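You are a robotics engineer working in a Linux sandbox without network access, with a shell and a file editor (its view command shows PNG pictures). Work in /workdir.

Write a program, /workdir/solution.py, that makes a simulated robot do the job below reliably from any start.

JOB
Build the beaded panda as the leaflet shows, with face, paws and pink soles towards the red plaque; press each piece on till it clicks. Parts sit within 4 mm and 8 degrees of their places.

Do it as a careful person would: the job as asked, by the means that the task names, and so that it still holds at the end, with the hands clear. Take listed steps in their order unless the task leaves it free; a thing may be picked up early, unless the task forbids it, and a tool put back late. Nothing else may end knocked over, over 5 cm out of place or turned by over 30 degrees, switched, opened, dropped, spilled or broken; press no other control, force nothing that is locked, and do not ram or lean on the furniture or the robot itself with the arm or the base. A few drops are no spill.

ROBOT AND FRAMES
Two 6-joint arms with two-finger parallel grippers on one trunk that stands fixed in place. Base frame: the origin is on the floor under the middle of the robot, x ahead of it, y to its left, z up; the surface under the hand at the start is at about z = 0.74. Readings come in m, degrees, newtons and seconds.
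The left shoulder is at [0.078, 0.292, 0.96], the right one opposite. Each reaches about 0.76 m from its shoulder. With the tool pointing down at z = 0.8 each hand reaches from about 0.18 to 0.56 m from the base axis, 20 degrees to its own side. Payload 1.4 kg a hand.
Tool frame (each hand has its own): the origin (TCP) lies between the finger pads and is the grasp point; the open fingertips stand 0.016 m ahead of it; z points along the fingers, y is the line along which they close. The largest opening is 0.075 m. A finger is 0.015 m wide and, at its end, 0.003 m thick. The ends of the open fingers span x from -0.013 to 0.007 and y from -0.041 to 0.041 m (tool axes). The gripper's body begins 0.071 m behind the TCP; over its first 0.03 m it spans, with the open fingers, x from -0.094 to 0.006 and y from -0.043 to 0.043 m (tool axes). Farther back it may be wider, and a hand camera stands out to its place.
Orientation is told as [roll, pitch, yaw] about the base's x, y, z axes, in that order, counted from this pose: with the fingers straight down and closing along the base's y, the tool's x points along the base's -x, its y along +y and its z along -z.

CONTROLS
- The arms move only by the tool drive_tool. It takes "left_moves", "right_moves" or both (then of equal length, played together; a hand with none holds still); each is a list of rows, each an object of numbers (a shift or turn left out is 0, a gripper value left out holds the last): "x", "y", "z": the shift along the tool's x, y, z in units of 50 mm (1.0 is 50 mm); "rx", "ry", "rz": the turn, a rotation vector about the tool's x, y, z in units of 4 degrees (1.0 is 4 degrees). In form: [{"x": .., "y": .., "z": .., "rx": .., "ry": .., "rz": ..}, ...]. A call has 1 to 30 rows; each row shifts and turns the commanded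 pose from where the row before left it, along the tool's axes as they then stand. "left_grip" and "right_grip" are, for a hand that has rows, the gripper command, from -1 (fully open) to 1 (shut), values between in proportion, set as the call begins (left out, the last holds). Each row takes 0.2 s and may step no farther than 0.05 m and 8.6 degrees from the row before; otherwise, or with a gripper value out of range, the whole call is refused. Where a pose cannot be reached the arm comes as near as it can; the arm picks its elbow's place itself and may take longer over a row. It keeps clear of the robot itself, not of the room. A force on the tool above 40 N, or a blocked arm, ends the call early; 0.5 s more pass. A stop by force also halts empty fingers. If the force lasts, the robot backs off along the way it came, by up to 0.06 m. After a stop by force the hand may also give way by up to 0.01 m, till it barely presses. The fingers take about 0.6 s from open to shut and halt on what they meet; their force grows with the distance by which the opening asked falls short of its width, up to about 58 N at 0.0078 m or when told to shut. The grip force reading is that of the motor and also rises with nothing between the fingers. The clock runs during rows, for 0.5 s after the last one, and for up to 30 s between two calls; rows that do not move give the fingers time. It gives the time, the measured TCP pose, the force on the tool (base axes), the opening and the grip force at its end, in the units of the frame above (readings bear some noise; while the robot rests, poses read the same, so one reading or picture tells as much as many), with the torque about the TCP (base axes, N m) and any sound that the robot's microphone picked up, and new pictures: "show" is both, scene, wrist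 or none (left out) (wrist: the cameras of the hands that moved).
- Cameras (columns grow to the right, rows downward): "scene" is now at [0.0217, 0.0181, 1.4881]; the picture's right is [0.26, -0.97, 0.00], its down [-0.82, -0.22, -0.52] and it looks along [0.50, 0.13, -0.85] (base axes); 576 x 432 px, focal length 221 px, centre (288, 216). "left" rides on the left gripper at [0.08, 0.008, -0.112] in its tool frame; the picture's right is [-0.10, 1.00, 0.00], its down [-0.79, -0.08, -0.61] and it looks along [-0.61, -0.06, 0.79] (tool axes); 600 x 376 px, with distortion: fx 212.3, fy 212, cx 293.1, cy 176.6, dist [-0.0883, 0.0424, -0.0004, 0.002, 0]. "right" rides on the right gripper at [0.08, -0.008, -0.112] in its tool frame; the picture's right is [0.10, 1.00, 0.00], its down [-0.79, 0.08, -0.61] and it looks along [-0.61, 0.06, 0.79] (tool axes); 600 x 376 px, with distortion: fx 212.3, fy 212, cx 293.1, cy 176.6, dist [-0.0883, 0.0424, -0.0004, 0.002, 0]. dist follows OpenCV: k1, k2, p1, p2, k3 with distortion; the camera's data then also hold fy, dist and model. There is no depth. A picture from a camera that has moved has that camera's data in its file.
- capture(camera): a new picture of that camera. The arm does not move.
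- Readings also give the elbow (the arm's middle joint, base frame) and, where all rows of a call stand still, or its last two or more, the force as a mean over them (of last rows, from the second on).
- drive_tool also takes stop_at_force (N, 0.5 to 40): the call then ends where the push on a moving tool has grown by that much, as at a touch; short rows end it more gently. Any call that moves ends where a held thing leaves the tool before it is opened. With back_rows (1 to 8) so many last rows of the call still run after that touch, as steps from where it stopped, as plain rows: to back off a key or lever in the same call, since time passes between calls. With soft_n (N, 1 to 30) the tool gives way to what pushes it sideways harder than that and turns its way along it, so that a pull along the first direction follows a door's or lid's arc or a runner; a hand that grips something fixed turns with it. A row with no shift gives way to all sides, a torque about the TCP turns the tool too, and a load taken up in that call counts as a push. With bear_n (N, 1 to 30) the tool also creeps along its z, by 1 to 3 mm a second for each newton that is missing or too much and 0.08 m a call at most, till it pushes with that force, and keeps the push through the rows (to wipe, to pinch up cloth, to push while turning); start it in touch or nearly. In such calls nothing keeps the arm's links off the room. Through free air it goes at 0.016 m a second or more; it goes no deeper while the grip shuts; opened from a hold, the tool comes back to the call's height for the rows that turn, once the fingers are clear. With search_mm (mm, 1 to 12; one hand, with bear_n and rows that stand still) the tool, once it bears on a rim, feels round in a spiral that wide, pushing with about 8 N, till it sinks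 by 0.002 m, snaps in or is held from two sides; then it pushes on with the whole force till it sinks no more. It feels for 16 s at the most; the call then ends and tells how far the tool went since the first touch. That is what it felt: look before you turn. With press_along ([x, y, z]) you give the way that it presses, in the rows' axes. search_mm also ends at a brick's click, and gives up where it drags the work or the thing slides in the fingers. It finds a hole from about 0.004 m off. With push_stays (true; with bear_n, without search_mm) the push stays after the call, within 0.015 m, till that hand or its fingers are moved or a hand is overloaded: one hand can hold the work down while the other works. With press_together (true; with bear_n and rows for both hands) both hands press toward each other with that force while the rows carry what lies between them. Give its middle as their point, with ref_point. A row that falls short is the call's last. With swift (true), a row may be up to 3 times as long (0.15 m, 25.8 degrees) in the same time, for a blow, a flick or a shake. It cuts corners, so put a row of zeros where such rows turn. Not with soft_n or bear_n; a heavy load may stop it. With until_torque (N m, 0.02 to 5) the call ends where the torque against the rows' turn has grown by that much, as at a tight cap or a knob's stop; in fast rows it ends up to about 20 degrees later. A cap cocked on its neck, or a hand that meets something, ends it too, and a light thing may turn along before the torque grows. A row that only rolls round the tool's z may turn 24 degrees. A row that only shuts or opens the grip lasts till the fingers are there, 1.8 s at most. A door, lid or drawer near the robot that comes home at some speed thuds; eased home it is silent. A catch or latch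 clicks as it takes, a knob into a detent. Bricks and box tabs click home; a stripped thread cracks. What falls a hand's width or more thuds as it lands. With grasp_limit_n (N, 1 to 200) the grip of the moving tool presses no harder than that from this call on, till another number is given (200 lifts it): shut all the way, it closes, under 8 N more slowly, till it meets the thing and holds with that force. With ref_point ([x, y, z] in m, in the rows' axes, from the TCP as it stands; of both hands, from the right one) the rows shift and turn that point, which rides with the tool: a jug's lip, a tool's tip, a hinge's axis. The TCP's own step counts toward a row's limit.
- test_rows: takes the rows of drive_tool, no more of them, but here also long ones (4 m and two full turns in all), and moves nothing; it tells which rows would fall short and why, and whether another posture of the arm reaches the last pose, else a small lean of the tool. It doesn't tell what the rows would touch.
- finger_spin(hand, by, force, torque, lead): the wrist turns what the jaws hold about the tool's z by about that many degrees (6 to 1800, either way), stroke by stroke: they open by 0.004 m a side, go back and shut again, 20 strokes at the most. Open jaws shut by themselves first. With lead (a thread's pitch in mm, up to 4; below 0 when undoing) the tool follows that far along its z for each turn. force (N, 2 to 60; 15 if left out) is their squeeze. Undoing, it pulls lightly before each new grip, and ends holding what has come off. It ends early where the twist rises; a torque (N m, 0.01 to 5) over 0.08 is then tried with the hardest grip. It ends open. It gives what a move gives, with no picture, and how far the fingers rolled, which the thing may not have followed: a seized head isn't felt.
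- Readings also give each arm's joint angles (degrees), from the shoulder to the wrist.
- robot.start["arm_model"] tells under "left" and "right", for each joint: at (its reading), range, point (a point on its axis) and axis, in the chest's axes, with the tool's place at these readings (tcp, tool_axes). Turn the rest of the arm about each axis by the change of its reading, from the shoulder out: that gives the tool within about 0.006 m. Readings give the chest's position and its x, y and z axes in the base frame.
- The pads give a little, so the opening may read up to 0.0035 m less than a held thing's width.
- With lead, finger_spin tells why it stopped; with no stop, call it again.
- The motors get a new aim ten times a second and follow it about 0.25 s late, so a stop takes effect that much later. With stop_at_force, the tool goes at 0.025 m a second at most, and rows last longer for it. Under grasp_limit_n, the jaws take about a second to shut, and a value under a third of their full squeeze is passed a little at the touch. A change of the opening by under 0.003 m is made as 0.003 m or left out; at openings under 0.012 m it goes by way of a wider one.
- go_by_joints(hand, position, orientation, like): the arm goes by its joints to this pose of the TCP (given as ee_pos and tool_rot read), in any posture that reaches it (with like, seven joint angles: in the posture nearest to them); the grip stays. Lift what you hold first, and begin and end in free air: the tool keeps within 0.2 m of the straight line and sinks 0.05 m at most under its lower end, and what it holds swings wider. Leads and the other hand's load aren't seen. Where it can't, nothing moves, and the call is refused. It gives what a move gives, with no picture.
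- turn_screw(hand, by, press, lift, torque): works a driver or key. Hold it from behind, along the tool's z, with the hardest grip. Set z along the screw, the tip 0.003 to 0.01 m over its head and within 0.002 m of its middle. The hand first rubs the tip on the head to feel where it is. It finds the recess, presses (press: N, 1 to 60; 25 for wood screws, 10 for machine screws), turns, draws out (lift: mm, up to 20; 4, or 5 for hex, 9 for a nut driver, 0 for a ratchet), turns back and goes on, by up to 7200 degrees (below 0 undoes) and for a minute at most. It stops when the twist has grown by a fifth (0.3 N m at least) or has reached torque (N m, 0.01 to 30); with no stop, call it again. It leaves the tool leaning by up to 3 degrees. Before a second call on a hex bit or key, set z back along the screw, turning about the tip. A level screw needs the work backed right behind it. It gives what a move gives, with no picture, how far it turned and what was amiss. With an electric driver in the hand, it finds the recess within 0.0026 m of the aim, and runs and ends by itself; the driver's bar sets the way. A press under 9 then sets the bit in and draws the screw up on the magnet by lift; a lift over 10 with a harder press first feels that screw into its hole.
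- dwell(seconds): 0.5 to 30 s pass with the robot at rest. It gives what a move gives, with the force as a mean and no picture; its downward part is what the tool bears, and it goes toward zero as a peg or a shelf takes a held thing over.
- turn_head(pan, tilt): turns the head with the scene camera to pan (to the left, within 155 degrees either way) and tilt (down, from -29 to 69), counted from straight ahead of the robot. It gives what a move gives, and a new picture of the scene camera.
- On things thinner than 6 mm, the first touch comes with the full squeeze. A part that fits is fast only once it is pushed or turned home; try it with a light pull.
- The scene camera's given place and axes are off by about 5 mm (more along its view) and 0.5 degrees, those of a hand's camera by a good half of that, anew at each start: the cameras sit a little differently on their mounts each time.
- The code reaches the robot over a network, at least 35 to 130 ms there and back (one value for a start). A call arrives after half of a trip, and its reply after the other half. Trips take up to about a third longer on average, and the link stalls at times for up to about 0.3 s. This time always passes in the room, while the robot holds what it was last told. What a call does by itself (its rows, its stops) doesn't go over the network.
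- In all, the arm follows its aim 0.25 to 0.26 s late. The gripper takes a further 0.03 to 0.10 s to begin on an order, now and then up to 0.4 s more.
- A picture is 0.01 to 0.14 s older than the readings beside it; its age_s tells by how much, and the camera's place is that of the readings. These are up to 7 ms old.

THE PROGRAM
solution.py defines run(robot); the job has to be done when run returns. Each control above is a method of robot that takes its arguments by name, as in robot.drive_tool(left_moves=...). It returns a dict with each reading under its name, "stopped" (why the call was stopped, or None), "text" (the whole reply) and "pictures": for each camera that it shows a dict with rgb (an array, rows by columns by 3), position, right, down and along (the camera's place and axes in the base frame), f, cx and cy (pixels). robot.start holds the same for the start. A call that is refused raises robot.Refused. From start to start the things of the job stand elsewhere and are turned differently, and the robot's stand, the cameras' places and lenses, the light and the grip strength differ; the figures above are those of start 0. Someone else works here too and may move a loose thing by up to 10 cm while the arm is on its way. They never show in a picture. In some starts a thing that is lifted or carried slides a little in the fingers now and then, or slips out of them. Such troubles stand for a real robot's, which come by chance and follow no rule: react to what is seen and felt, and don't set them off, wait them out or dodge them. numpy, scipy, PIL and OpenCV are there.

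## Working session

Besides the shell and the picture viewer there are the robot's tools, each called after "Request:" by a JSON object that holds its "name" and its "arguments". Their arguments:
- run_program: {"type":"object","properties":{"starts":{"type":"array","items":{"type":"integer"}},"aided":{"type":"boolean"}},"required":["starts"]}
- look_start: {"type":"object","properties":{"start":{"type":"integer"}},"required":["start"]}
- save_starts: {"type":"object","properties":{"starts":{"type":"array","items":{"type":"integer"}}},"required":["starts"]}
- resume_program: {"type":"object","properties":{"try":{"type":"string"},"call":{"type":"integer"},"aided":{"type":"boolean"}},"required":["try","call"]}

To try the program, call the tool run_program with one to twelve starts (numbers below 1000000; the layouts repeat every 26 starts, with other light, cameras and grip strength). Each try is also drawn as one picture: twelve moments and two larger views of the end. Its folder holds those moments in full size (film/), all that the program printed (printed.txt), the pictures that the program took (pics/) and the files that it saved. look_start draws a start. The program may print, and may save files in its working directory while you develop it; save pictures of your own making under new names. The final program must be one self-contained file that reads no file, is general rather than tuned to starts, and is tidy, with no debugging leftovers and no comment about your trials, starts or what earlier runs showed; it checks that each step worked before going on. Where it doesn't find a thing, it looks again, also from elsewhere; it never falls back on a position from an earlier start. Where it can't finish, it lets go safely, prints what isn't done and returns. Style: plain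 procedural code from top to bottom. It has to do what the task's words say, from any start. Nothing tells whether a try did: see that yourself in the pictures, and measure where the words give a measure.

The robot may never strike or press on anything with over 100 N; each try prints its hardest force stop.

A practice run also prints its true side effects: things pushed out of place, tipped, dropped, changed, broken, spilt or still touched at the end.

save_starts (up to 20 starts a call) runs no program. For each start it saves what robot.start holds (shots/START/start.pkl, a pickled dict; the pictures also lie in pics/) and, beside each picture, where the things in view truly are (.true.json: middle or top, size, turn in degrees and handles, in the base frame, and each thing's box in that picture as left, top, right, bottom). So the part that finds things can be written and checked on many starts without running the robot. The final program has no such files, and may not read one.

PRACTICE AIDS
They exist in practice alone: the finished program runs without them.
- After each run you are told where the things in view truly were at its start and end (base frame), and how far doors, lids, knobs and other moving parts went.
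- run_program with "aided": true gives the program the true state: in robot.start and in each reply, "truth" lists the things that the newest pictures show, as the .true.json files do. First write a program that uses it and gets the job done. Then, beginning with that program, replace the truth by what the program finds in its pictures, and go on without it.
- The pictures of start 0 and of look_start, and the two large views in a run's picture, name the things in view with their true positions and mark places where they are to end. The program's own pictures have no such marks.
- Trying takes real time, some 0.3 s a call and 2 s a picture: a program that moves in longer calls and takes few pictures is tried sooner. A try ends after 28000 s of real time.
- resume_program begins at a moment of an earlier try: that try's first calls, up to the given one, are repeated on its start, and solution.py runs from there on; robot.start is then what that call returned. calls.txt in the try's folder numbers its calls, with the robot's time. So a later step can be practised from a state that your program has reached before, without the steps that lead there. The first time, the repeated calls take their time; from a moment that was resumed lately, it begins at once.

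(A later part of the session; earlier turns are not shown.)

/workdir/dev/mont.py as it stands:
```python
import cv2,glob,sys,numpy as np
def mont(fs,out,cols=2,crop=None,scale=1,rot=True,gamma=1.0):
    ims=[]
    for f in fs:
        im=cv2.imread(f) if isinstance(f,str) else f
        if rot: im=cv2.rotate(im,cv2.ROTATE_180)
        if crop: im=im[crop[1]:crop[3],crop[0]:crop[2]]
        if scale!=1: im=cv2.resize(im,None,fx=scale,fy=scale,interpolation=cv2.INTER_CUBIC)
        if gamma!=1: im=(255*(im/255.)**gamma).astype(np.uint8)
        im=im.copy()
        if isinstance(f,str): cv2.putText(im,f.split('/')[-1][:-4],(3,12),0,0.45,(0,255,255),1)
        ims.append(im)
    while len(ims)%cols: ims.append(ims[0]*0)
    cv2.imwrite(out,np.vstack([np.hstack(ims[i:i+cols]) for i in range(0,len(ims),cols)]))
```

View /tmp/m.png

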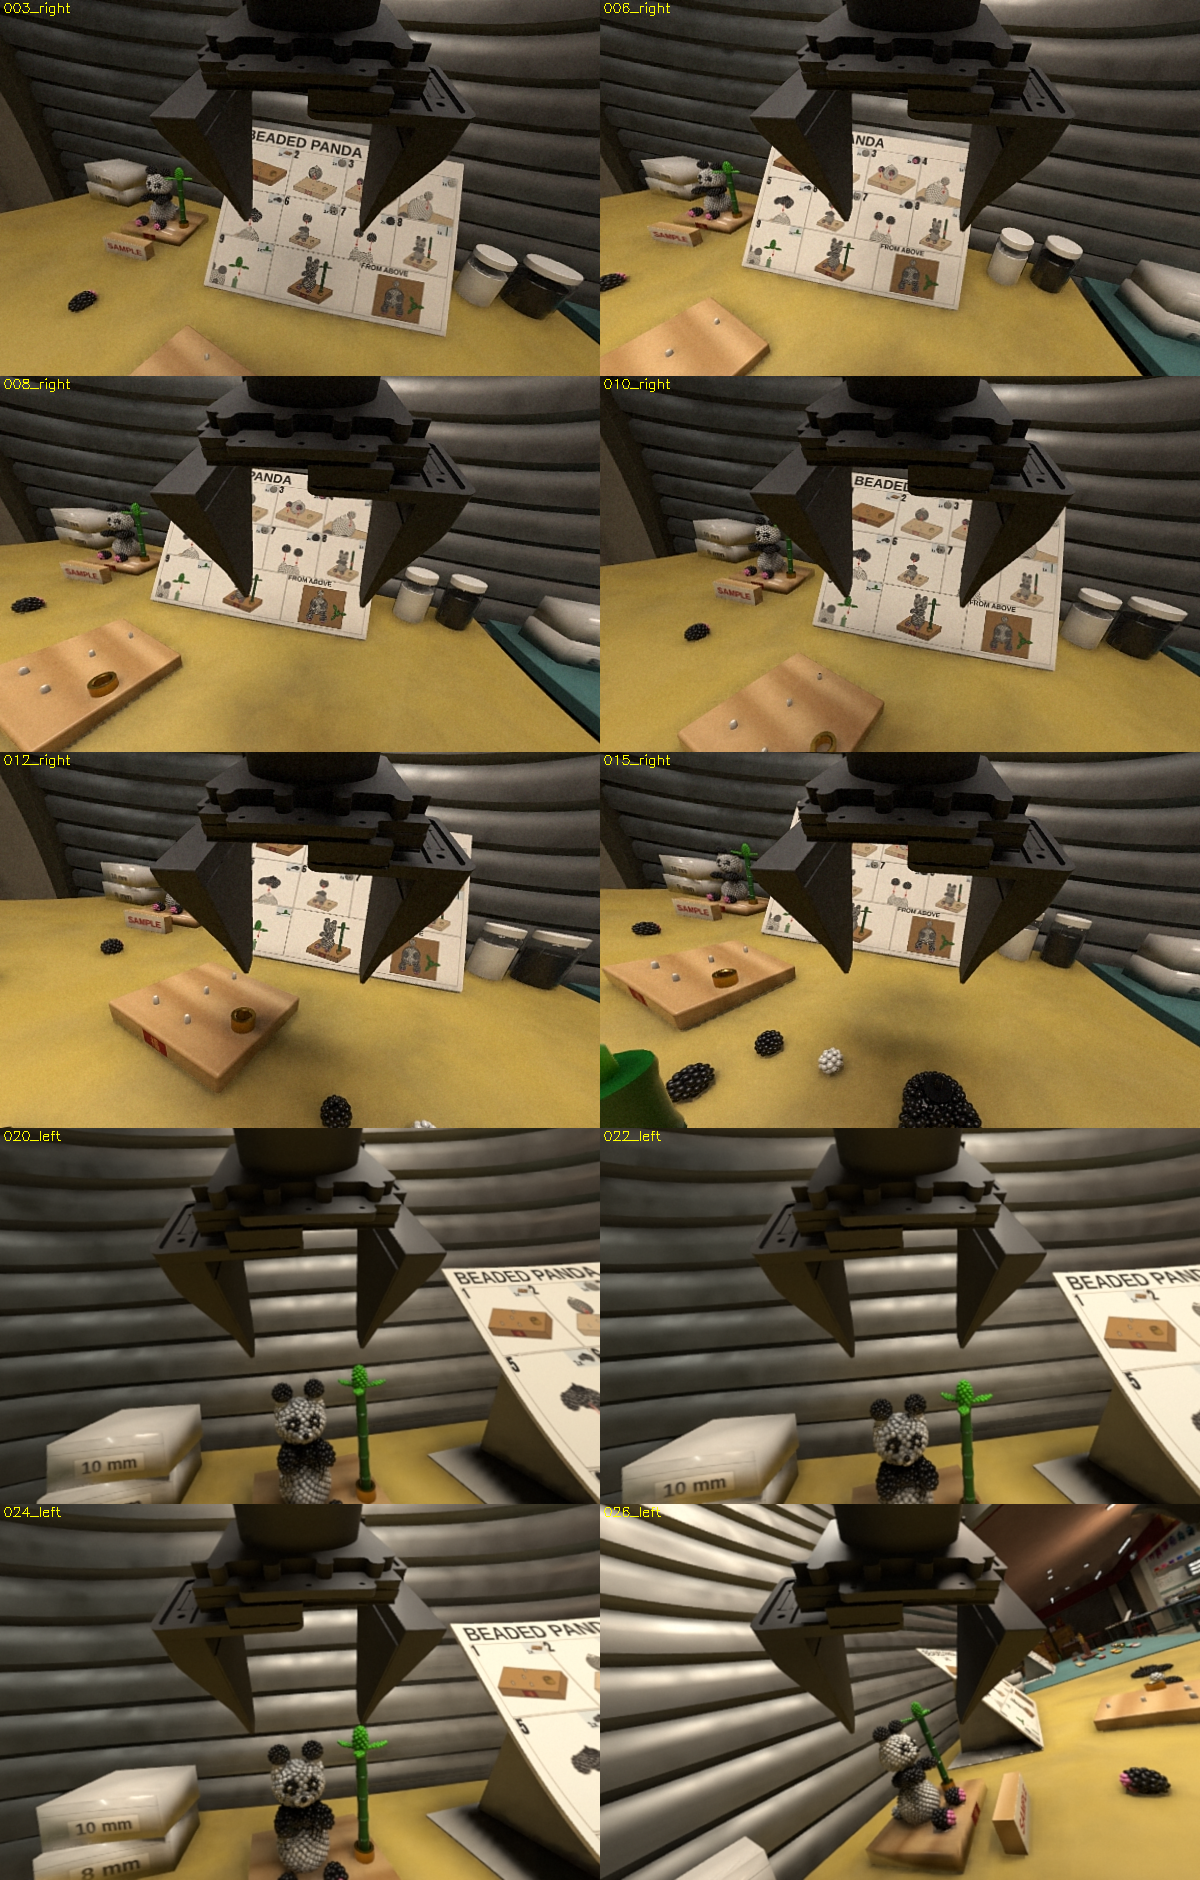

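```bash
cd /workdir; python3 -c "
import pickle, numpy as np
np.set_printoptions(precision=4,suppress=True,linewidth=150)
from scipy.spatial.transform import Rotation as Rot
def fk(m,q):
    R=np.eye(3);t=np.zeros(3);pts=[];axs=[]
    for i in range(7):
        a=np.array(m['axis'][i]);p=np.array(m['point'][i])
        pts.append(R@p+t);axs.append(R@a)
        if np.linalg.norm(a)<.5: continue
        a=a/np.linalg.norm(a)
        Ri=Rot.from_rotvec(a*np.radians(q[i]-m['at'][i])).as_matrix()
        t=R@(p-Ri@p)+t;R=R@Ri
    return np.array(pts),np.array(axs),R@m['tcp']+t,R@np.array(m['tool_axes']).T
for s in (0,1,5,9):
  d=pickle.load(open(f'shots/{s}/start.pkl','rb'))
  for h in ('left','right'):
    pts,axs,p,R=fk(d['arm_model'][h],[0,0,0,90,90,90,0])
    if s==0: print(h);print(np.hstack([pts,axs]));print(R)
    print(s,h,p,R[:,2],d['chest position'])
L=pickle.load(open('runs/005_start1/log.pkl','rb'))
d=pickle.load(open(f'shots/1/start.pkl','rb'))
R0=np.diag([-1.,1,-1])
for t,c,r,l in L[::3]:
    pts,axs,p,R=fk(d['arm_model'][c],l[c+'_joint angles'])
    Rm=Rot.from_euler('xyz',l[c+'_tool_rot'],degrees=True).as_matrix()@R0
    P=r['pictures'][c]
    Rc=np.array([P['right'],P['down'],P['along']]).T
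    print(c,(p+l['chest position']-l[c+'_ee_pos'])*1000,Rot.from_matrix(R@Rm.T).as_rotvec(degrees=True),Rm.T@(P['position']-l[c+'_ee_pos']),(Rm.T@Rc)[:,2],(Rm.T@Rc)[:,0])
"; grep -n "stopped" runs/005_start1/printed.txt | cut -c150-
```

```text
left
[[ 0.06    0.3    -0.0409  0.      0.     -1.    ]
 [ 0.08    0.2999  0.      0.      1.      0.    ]
 [ 0.08    0.2999  0.      0.      0.      0.    ]
 [ 0.08    0.3     0.264   0.      1.     -0.    ]
 [ 0.325   0.3     0.324   0.      1.      0.    ]
 [ 0.3645  0.3001  0.25    1.     -0.      0.    ]
 [ 0.325   0.3     0.2147 -0.0001 -0.      1.    ]]
[[-1.      0.      0.0001]
 [ 0.      1.      0.    ]
 [-0.0001  0.     -1.    ]]
0 left [0.281  0.3001 0.0837] [ 0.0001  0.     -1.    ] [-0.0, -0.0002, 0.9601]
right
[[ 0.06   -0.3    -0.0409  0.      0.      1.    ]
 [ 0.08   -0.2999  0.      0.0001  1.      0.    ]
 [ 0.08   -0.2999  0.      0.      0.      0.    ]
 [ 0.0801 -0.3     0.264   0.0001  1.      0.    ]
 [ 0.325  -0.3     0.324   0.0001  1.      0.    ]
 [ 0.3645 -0.3     0.25   -1.      0.0001  0.0001]
 [ 0.3249 -0.3     0.2147 -0.0001 -0.     -1.    ]]
[[-1.      0.0001 -0.0001]
 [ 0.0001  1.     -0.    ]
 [ 0.0001 -0.     -1.    ]]
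0 right [ 0.2809 -0.3     0.0837] [-0.0001 -0.     -1.    ] [-0.0, -0.0002, 0.9601]
1 left [0.281  0.3    0.0837] [ 0.     -0.0001 -1.    ] [-0.0001, 0.0, 0.9599]
1 right [ 0.281  -0.3     0.0837] [ 0.  0. -1.] [-0.0001, 0.0, 0.9599]
5 left [0.281  0.3001 0.0838] [ 0.0001  0.0001 -1.    ] [-0.0001, -0.0001, 0.96]
5 right [ 0.281  -0.3     0.0837] [ 0.      0.0001 -1.    ] [-0.0001, -0.0001, 0.96]
9 left [0.281  0.3    0.0838] [-0.0001 -0.     -1.    ] [-0.0, -0.0, 0.96]
9 right [ 0.281  -0.3     0.0838] [ 0.     -0.0001 -1.    ] [-0.0, -0.0, 0.96]
right [-0.2809  0.1207  0.1658] [-0.002   0.0023 -0.0278] [ 0.0803 -0.0073 -0.1109] [-0.6081  0.0595  0.7916] [ 0.0961  0.9953 -0.001 ]
right [-0.2587 -0.5401 -0.3329] [-0.0436  0.0015 -0.0036] [ 0.0805 -0.0074 -0.111 ] [-0.6098  0.0596  0.7903] [ 0.097   0.9954 -0.0004]
left [-0.0033 -0.4048 -0.7932] [ 0.0355  0.0895 -0.1088] [ 0.0801  0.007  -0.1117] [-0.6095 -0.0608  0.7905] [-0.0986  0.9951  0.0006]
left [-0.0474 -0.3534 -0.2145] [-0.0437  0.0335  0.0053] [ 0.0795  0.0065 -0.1115] [-0.609  -0.0598  0.791 ] [-0.0972  0.9953  0.0003]
left [-0.5445  0.5995 -0.2224] [0.0527 0.065  0.0117] [ 0.0791  0.0076 -0.1123] [-0.6093 -0.0593  0.7908] [-0.0973  0.9953 -0.0003]
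left [ 0.1221  0.3477 -0.4426] [0.106  0.0264 0.0592] [ 0.0811  0.0075 -0.1118] [-0.61   -0.0572  0.7902] [-0.0958  0.9954 -0.0019]
left [0.2442 0.2931 0.101 ] [ 0.0302 -0.0176  0.0182] [ 0.0811  0.008  -0.1119] [-0.6095 -0.0609  0.7904] [-0.0981  0.9951  0.0009]
left [-0.1864  0.3434  0.0882] [ 0.0326 -0.0247 -0.0101] [ 0.0811  0.0082 -0.112 ] [-0.6095 -0.0611  0.7904] [-0.0989  0.9951  0.0006]
left [ 0.4799  0.2207 -0.0812] [-0.0495 -0.0372  0.0749] [ 0.081   0.0081 -0.1118] [-0.6094 -0.0593  0.7906] [-0.0973  0.9952 -0.0002]
left [0.2476 0.1541 0.1417] [ 0.006  -0.0483  0.0004] [ 0.0822  0.0081 -0.1115] [-0.6084 -0.062   0.7912] [-0.1008  0.995   0.0005]
right [-0.0173 -0.0942 -0.3205] [-0.0059 -0.0017 -0.0421] [ 0.0792 -0.0081 -0.1108] [-0.6098  0.0601  0.7903] [ 0.0973  0.9953 -0.0006]
right [ 0.352   0.0479 -0.1574] [-0.0049 -0.0776  0.1116] [ 0.0809 -0.0077 -0.1108] [-0.6081  0.0604  0.7917] [ 0.0984  0.9951 -0.0005]
he tool passed its limit at 46 N (the readings are from after the stop); the commanded pose is now the measured one
e tool passed its limit at 40 N (the readings are from after the stop); the commanded pose is now the measured one
```

```bash
cd /workdir; cat > dev/lib0.py <<'EOF'
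import numpy as np, cv2, pickle, os, time
from scipy.spatial.transform import Rotation as Rot
np.set_printoptions(precision=4,suppress=True,linewidth=160)
R0=np.diag([-1.,1,-1])
def rpy(r,p,y): return Rot.from_euler('xyz',[r,p,y],degrees=True).as_matrix()@R0
def rot(ax,deg): return Rot.from_euler(ax,deg,degrees=True).as_matrix()
SIDE={'left':1,'right':-1}
LIM=np.array([[-148,173],[-88,118],[2,175],[-88,88],[2,178],[-118,118.]])
FORE=np.hypot(0.245,0.06); FA=np.arctan2(0.06,0.245)
def fk(h,q):
    s=SIDE[h]
    R=rot('z',-s*q[0]); p=np.array([0.06,0.3*s,0.96])+R@[0.02,0,0]
    R=R@rot('y',q[1]); p=p+R@[0,0,0.264]
    R=R@rot('y',q[2]-90); p=p+R@[0.245,0,0.06]
    R=R@rot('y',q[3]-90); p=p+R@[0,0,-0.074]
    R=R@rot('x',s*(q[4]-90))@rot('z',s*q[5])
    return p+R@[-0.044,0,-0.1663],R@R0
def ik(h,p,R):
    s=SIDE[h]
    w=p+R@[-0.044,0,-0.1663]-[0.06,0.3*s,0.96]
    az=np.degrees(np.arctan2(w[1],w[0]))
    A=rot('z',-az)@R@R0
    b,c,d=Rot.from_matrix(A).as_euler('YXZ',degrees=True)
    u=np.hypot(w[0],w[1])-0.02+0.074*np.sin(np.radians(b)); v=w[2]+0.074*np.cos(np.radians(b))
    L=np.hypot(u,v)
    if L>0.264+FORE-0.002 or L<0.05: return None
    q2=np.arctan2(u,v)-np.arccos((0.264**2+L*L-FORE**2)/(2*0.264*L))
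    q4=np.pi-np.arccos((0.264**2+FORE**2-L*L)/(2*0.264*FORE))+FA
    q2,q4=np.degrees([q2,q4])
    return np.array([-s*az,q2,q4,b-q2-q4+180,90+s*c,s*d])
def ok(h,p,R,m=2):
    q=ik(h,np.array(p,float),R)
    return q is not None and np.all(q>LIM[:,0]+m) and np.all(q<LIM[:,1]-m)
S={}
def init(robot):
    S['robot']=robot; S['last']=robot.start; S['log']=[]
    for h in('left','right'): S[h]=meas(h)
def meas(h,r=None):
    r=r or S['last']
    return np.array(r[h+'_ee_pos']), rpy(*r[h+'_tool_rot'])
def joints(h,r=None):
    r=r or S['last']
    return np.delete(r[h+'_joint angles'],2)
def rows_of(poses):
    rows=[]
    for (p0,Ra),(p1,Rb) in zip(poses,poses[1:]):
        d=Ra.T@(p1-p0)/0.05; w=Rot.from_matrix(Ra.T@Rb).as_rotvec(degrees=True)/4
        rows.append(dict(zip(('x','y','z','rx','ry','rz'),map(float,[*d,*w]))))
    return rows
def line(p0,Ra,p1,R1,step=0.03,turn=7.0):
    rv=Rot.from_matrix(Ra.T@R1).as_rotvec()
    n=max(1,int(np.ceil(np.linalg.norm(p1-p0)/step)),int(np.ceil(np.degrees(np.linalg.norm(rv))/turn)))
    return [(p0+(p1-p0)*t,Ra@Rot.from_rotvec(rv*t).as_matrix()) for t in np.linspace(0,1,n+1)]
def jline(h,p0,Ra,p1,R1,step=0.04,turn=8.0):
    q0,q1=ik(h,p0,Ra),ik(h,p1,R1)
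    if q0 is None: q0=joints(h)
    for n in range(1,200):
        P=[(p0,Ra)]+[fk(h,q0+(q1-q0)*t) for t in np.linspace(0,1,n+1)[1:]]
        if all(np.linalg.norm(a[0]-b[0])<step and Rot.from_matrix(a[1].T@b[1]).magnitude()<np.radians(turn) for a,b in zip(P,P[1:])): return P
def drive(h,rows,grip=None,**kw):
    a={h+'_moves':rows}
    if grip is not None: a[h+'_grip']=grip
    r=S['robot'].drive_tool(**a,**kw); S['last']=r
    return r
def go(h,p,R,grip=None,step=0.03,turn=7.0,J=False,quiet=False,**kw):
    p=np.array(p,float)
    if not ok(h,p,R,0.5):
        print('UNREACHABLE',h,p,ik(h,p,R)); return None
    P=jline(h,*S[h],p,R) if J else line(*S[h],p,R,step,turn)
    if not all(ok(h,*x,0) for x in P[1:]): P=jline(h,*S[h],p,R)
    rows=rows_of(P)
    while rows:
        r=drive(h,rows[:30],grip,**kw); rows=rows[30:]
        if r['stopped']: break
    S[h]=(p,R)
    pm,Rm=meas(h)
    if r['stopped']: S[h]=(pm,Rm)
    if not quiet or r['stopped']: print('go',h,np.round(p,4),'err mm',np.round((pm-p)*1000,1),'deg',np.round(Rot.from_matrix(Rm@R.T).as_rotvec(degrees=True),1),'F',r[h+'_ft_force'],r['stopped'] or '')
    return r
def snap(cam,tag=''):
    r=S['robot'].capture(camera=cam)
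    S['log'].append((tag,cam,r,S['last']))
    return r
def save(name='log.pkl'):
    pickle.dump(S['log'],open(name,'wb'))
EOF
cat > /tmp/t.py <<'EOF'
exec(open('dev/lib0.py').read())
L=pickle.load(open('runs/005_start1/log.pkl','rb'))
for t,c,r,l in L[::5]:
    q=joints(c,l); p,R=fk(c,q); pm,Rm=meas(c,l)
    print(c,(p-pm)*1000,Rot.from_matrix(R@Rm.T).as_rotvec(degrees=True),ik(c,pm,Rm)-q)
for z in (0.76,0.82,0.90,0.95):
  for pitch in (0,-10,-20,-30,-40):
    out=[]
    for yaw in (0,60,100):
        xs=[x for x in np.arange(0.1,0.9,0.005) if ok('left',[x,0.3,z],rot('y',pitch)@rot('z',yaw)@R0)]
        out.append('%.3f-%.3f'%(min(xs)-.06,max(xs)-.06))
    print(z,pitch,out)
EOF
python3 /tmp/t.py
```

```text
Traceback (most recent call last):
  File "/tmp/t.py", line 5, in <module>
    print(c,(p-pm)*1000,Rot.from_matrix(R@Rm.T).as_rotvec(degrees=True),ik(c,pm,Rm)-q)
                                                                        ~~~~~~~~~~~^~
TypeError: unsupported operand type(s) for -: 'NoneType' and 'float'
```

```bash
cd /workdir; sed -i 's/,ik(c,pm,Rm)-q)/,ik(c,pm,Rm),q)/' /tmp/t.py; python3 /tmp/t.py
```

```text
right [-0.1697  0.1098  0.2657] [-0.0034  0.0016 -0.0266] None [ 28.   56.5  17.1  77.  100.3  17.1]
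right [-0.2058  0.0939 -0.2405] [0.0083 0.0445 0.0418] [ 11.8921  17.4833 117.3761  13.6995  92.0325   3.32  ] [ 11.9  17.5 117.4  13.7  92.    3.3]
left [ 0.2673 -0.0333  0.0416] [-0.0111 -0.0732 -0.0354] [ 39.3037  69.138   42.8212  56.4189 107.4709 -24.5518] [ 39.3  69.1  42.9  56.3 107.5 -24.6]
left [ 0.2275  0.3376 -0.4269] [0.1048 0.0282 0.0638] [ -3.1026  30.9176 125.9605 -11.2014  80.0749  67.9051] [ -3.1  31.  125.9 -11.2  80.2  67.9]
left [-0.568   0.118  -0.2327] [0.0822 0.0459 0.0194] [ 25.2473  28.5187 127.3277  -4.0245  92.2178  35.6622] [ 25.3  28.5 127.4  -4.   92.3  35.7]
left [-0.0564 -0.4096 -0.3247] [-0.0143  0.0576 -0.0321] [  2.3543  37.8381 102.0444  13.2635  81.2087 -53.9198] [  2.4  37.9 102.   13.3  81.2 -53.9]
right [ 0.1358 -0.1086 -0.175 ] [-0.0079 -0.0036 -0.0401] [ 48.0468  -7.3305 136.0805  53.6463  88.1918 -54.8936] [ 48.   -7.3 136.1  53.6  88.2 -54.9]
right [0.2698 0.1889 0.3605] [ 0.0754 -0.0929 -0.0596] [ 29.3202 -30.1696 123.8764  87.6099  91.8211  68.161 ] [ 29.3 -30.2 123.8  87.6  91.8  68.2]
0.76 0 ['0.065-0.485', '0.080-0.505', '0.105-0.535']
0.76 -10 ['0.105-0.530', '0.120-0.550', '0.150-0.580']
0.76 -20 ['0.150-0.570', '0.165-0.590', '0.195-0.620']
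0.76 -30 ['0.195-0.615', '0.210-0.630', '0.235-0.655']
0.76 -40 ['0.235-0.650', '0.250-0.670', '0.050-0.690']
0.82 0 ['0.040-0.480', '0.040-0.500', '0.040-0.530']
0.82 -10 ['0.040-0.520', '0.040-0.540', '0.040-0.570']
0.82 -20 ['0.040-0.565', '0.040-0.585', '0.040-0.615']
0.82 -30 ['0.130-0.605', '0.040-0.625', '0.040-0.655']
0.82 -40 ['0.205-0.645', '0.040-0.665', '0.050-0.690']
0.9 0 ['0.040-0.445', '0.040-0.470', '0.040-0.495']
0.9 -10 ['0.040-0.495', '0.040-0.520', '0.040-0.550']
0.9 -20 ['0.040-0.540', '0.040-0.560', '0.055-0.595']
0.9 -30 ['0.050-0.585', '0.065-0.605', '0.080-0.635']
0.9 -40 ['0.095-0.630', '0.090-0.650', '0.050-0.675']
0.95 0 ['0.040-0.410', '0.055-0.430', '0.080-0.455']
0.95 -10 ['0.040-0.470', '0.055-0.495', '0.075-0.525']
0.95 -20 ['0.040-0.520', '0.060-0.540', '0.085-0.575']
0.95 -30 ['0.050-0.565', '0.080-0.585', '0.100-0.620']
0.95 -40 ['0.075-0.610', '0.100-0.630', '0.115-0.660']
```

```bash
cd /workdir; cat > /tmp/e1.py <<'EOF'
def run(robot):
    init(robot)
    h='right'
    go(h,[0.40,-0.10,1.02],rpy(0,-30,10))
    for x,y,z,pt in ((0.68,-0.03,0.97,-55),(0.71,-0.16,0.97,-55),(0.71,-0.16,0.89,-55),(0.68,-0.03,0.89,-55),(0.67,-0.16,0.83,-40),(0.64,-0.03,0.83,-40)):
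        if go(h,[x,y,z],rpy(0,pt,15),grip=-1): snap(h)
    go(h,[0.5,-0.15,1.0],rpy(0,-30,5))
    go(h,[0.3,-0.45,1.0],rpy(0,0,0))
    h='left'
    go(h,[0.40,0.10,0.92],rpy(0,0,-30))
    for yaw in (-60,0,-100,-130):
        d=np.array([np.cos(np.radians(yaw)),np.sin(np.radians(yaw)),0])
        if go(h,np.array([0.501,0.023,0.81])+d*0.03,rot('z',-32)@rot('y',-15)@rot('z',yaw+32)@R0): snap(h)
    go(h,[0.40,0.05,0.90],rpy(0,0,-30))
    for p in ([0.435,0.267,0.825],[0.31,0.105,0.815],[0.323,0.201,0.79],[0.372,0.052,0.785]):
        go(h,[p[0],p[1],0.86],rpy(0,0,-30))
        for yaw in (-110,-30,50):
            d=np.array([np.cos(np.radians(yaw)),np.sin(np.radians(yaw)),0])
            if go(h,np.array(p)+d*0.03,rpy(0,0,yaw),turn=8): snap(h)
        go(h,[p[0],p[1],0.86],rpy(0,0,-30),turn=8)
    go(h,[0.3,0.4,0.98],rpy(0,0,0))
    h='right'
    for p in ([0.436,-0.264,0.795],[0.442,-0.114,0.785]):
        for yaw in (110,-70):
            d=np.array([np.cos(np.radians(yaw)),np.sin(np.radians(yaw)),0])
            go(h,[p[0],p[1],0.92],rpy(0,0,yaw),turn=8)
            if go(h,np.array(p)+d*0.02,rpy(0,0,yaw),turn=8): snap(h)
            go(h,[p[0],p[1],0.92],rpy(0,0,yaw),turn=8)
    go(h,[0.35,-0.19,0.92],rpy(0,0,0)); snap(h)
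    go(h,[0.36,-0.19,0.90],rpy(0,-20,0)); snap(h)
    save()
EOF
cat dev/lib0.py /tmp/e1.py > solution.py
```

```text
(no output)
```

Request:
{"name": "run_program", "arguments": {"starts": [1], "aided": true}}

```text
start 1: the program ran to its end; ended at 120 s after 76 calls; force stops 0; side effects: none; picture: runs/006_start1/film.png
truly, at the start (base frame, m): panda plinth middle [0.501, 0.023, 0.757], turned -102.0 degrees; panda body middle [0.435, 0.267, 0.769], turned -144.0 degrees; panda shoulder yoke middle [0.436, -0.264, 0.753], turned -73.0 degrees; panda head middle [0.31, 0.105, 0.765], turned 94.0 degrees; panda ear middle [0.399, -0.094, 0.749], turned -117.0 degrees; panda foot middle [0.559, 0.246, 0.751], turned 98.0 degrees; panda ear middle [0.442, -0.114, 0.749], turned -171.0 degrees; panda foot middle [0.372, 0.052, 0.751], turned 175.0 degrees; panda tail middle [0.445, -0.174, 0.749], turned 118.0 degrees; bamboo stalk middle [0.35, -0.19, 0.808], turned -95.0 degrees; bamboo sprig middle [0.323, 0.201, 0.753], turned 154.0 degrees; stalk holder middle [0.35, -0.19, 0.755], turned -95.0 degrees
truly, at the end (base frame, m): panda plinth middle [0.501, 0.023, 0.757], turned -102.0 degrees; panda body middle [0.435, 0.267, 0.769], turned -144.0 degrees; panda shoulder yoke middle [0.436, -0.264, 0.753], turned -73.0 degrees; panda head middle [0.31, 0.105, 0.765], turned 94.0 degrees; panda ear middle [0.399, -0.094, 0.749], turned -117.0 degrees; panda foot middle [0.559, 0.246, 0.751], turned 98.0 degrees; panda ear middle [0.442, -0.114, 0.749], turned -171.0 degrees; panda foot middle [0.372, 0.052, 0.751], turned 175.0 degrees; bamboo stalk middle [0.35, -0.19, 0.808], turned -95.0 degrees; bamboo sprig middle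 [0.323, 0.201, 0.753], turned 154.0 degrees; stalk holder middle [0.35, -0.19, 0.755], turned -95.0 degrees; leaflet middle [0.772, -0.081, 0.873], turned -83.0 degrees; sample sign middle [0.665, 0.298, 0.757], turned -84.0 degrees
.5] F [1.5, -0.7, 0.0] 
go left [0.31  0.105 0.86 ] err mm [-0.8  1.3 -1.9] deg [0.1 0.3 0.2] F [1.1, 0.8, -2.0] 
go left [0.323 0.201 0.86 ] err mm [ 0.9  0.9 -1.4] deg [0.2 0.2 0.1] F [1.1, -0.7, -0.1] 
go left [0.3127 0.1728 0.79  ] err mm [0.3 1.  1.6] deg [-0.1 -0.3  0.1] F [0.4, -0.3, -0.1] 
go left [0.349 0.186 0.79 ] err mm [ 1.2 -0.1  0.3] deg [ 0.  -0.1 -0.3] F [1.1, -1.3, -0.8] 
go left [0.3423 0.224  0.79  ] err mm [-2.  -0.8 -0.9] deg [ 0.1  0.2 -0.5] F [1.1, -0.4, -0.7] 
go left [0.323 0.201 0.86 ] err mm [-1.2  1.6 -1.5] deg [0.1 0.3 0.1] F [0.0, 0.8, -0.4] 
go left [0.372 0.052 0.86 ] err mm [-1.9  0.9  2.8] deg [-0.1  0.2 -0.1] F [-2.2, 1.8, -0.9] 
go left [0.3617 0.0238 0.785 ] err mm [1.1 0.9 1.6] deg [-0.3  0.1  0. ] F [0.2, -0.7, -0.3] 
go left [0.398 0.037 0.785] err mm [-1.1 -0.3  0.1] deg [-0.2 -0.2 -0.4] F [-0.9, 0.1, 0.4] 
go left [0.3913 0.075  0.785 ] err mm [-1.5  0.2 -1.7] deg [-0.   0.1 -0.2] F [1.6, -2.0, -0.5] 
go left [0.372 0.052 0.86 ] err mm [ 0.6  1.9 -1.7] deg [ 0.   0.2 -0.1] F [-1.8, 2.3, 0.1] 
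go left [0.3  0.4  0.98] err mm [-1.7  0.8 -0.6] deg [ 0.   0.1 -0.1] F [-1.7, -1.4, -0.6] 
go right [ 0.436 -0.264  0.92 ] err mm [-0.3 -1.   1.5] deg [ 0.   0.  -0.2] F [-2.8, -0.6, -0.8] 
go right [ 0.4292 -0.2452  0.795 ] err mm [-2.9  1.1 23.5] deg [1.1 0.1 0.1] F [0.3, -0.1, 12.3] 
go right [ 0.436 -0.264  0.92 ] err mm [-1.4  1.2 -3.7] deg [0.5 0.6 0. ] F [-0.1, -0.4, -0.3] 
go right [ 0.436 -0.264  0.92 ] err mm [ 0.2  0.  -1.2] deg [-0.   0.3  0.3] F [0.3, -0.3, -0.1] 
go right [ 0.4428 -0.2828  0.795 ] err mm [-0.8  0.7  0.2] deg [-0.1 -0.4  0.1] F [0.8, 0.5, 0.0] 
go right [ 0.436 -0.264  0.92 ] err mm [-0.6 -0.3 -4.7] deg [-0.1  0.5  0.1] F [0.6, -0.3, -0.7] 
go right [ 0.442 -0.114  0.92 ] err mm [ 0.6 -0.6 -2.7] deg [-0.2  0.6 -0.3] F [-2.4, -2.1, -0.6] 
go right [ 0.4352 -0.0952  0.785 ] err mm [ 1.5 -1.1  3.1] deg [ 0.2 -0.  -0.2] F [-0.5, -0.6, 0.9] 
go right [ 0.442 -0.114  0.92 ] err mm [-0.2  1.1 -3. ] deg [-0.2  0.6 -0.2] F [0.1, 0.7, 0.8] 
go right [ 0.442 -0.114  0.92 ] err mm [-0.1 -0.4 -1.2] deg [0.  0.5 0.2] F [-2.4, -0.8, -0.6] 
go right [ 0.4488 -0.1328  0.785 ] err mm [0.7 0.7 1.6] deg [ 0.1 -0.1 -0.1] F [0.5, 1.4, 1.2] 
go right [ 0.442 -0.114  0.92 ] err mm [-3.7 -0.4 -3.9] deg [-0.1  0.5  0. ] F [-1.4, -0.5, -1.2] 
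go right [ 0.35 -0.19  0.92] err mm [-0.3  0.3 -1.5] deg [-0.2  0.4 -0.4] F [2.9, 0.9, 0.0] 
go right [ 0.36 -0.19  0.9 ] err mm [0. 0. 1.] deg [ 0.1  0.6 -0.3] F [1.1, -0.2, -0.2]
```

```bash
cd /workdir; grep UNREACH runs/006_start1/printed.txt | cut -c1-200; cd dev; python3 -c "
from mont import *
fs=[f for f in sorted(glob.glob('../runs/006_start1/pics/*.png')) if '000_' not in f]
print(len(fs))
mont(fs[:6],'/tmp/m.png',crop=(60,120,560,376),scale=1.5)
mont(fs[6:10],'/tmp/m2.png',cols=2,crop=(130,120,470,376),scale=2)
mont(fs[10:],'/tmp/m3.png',cols=6,crop=(240,200,380,340),scale=2,gamma=0.7)
"
```

```text
UNREACHABLE right [ 0.68 -0.03  0.97] None
27
```

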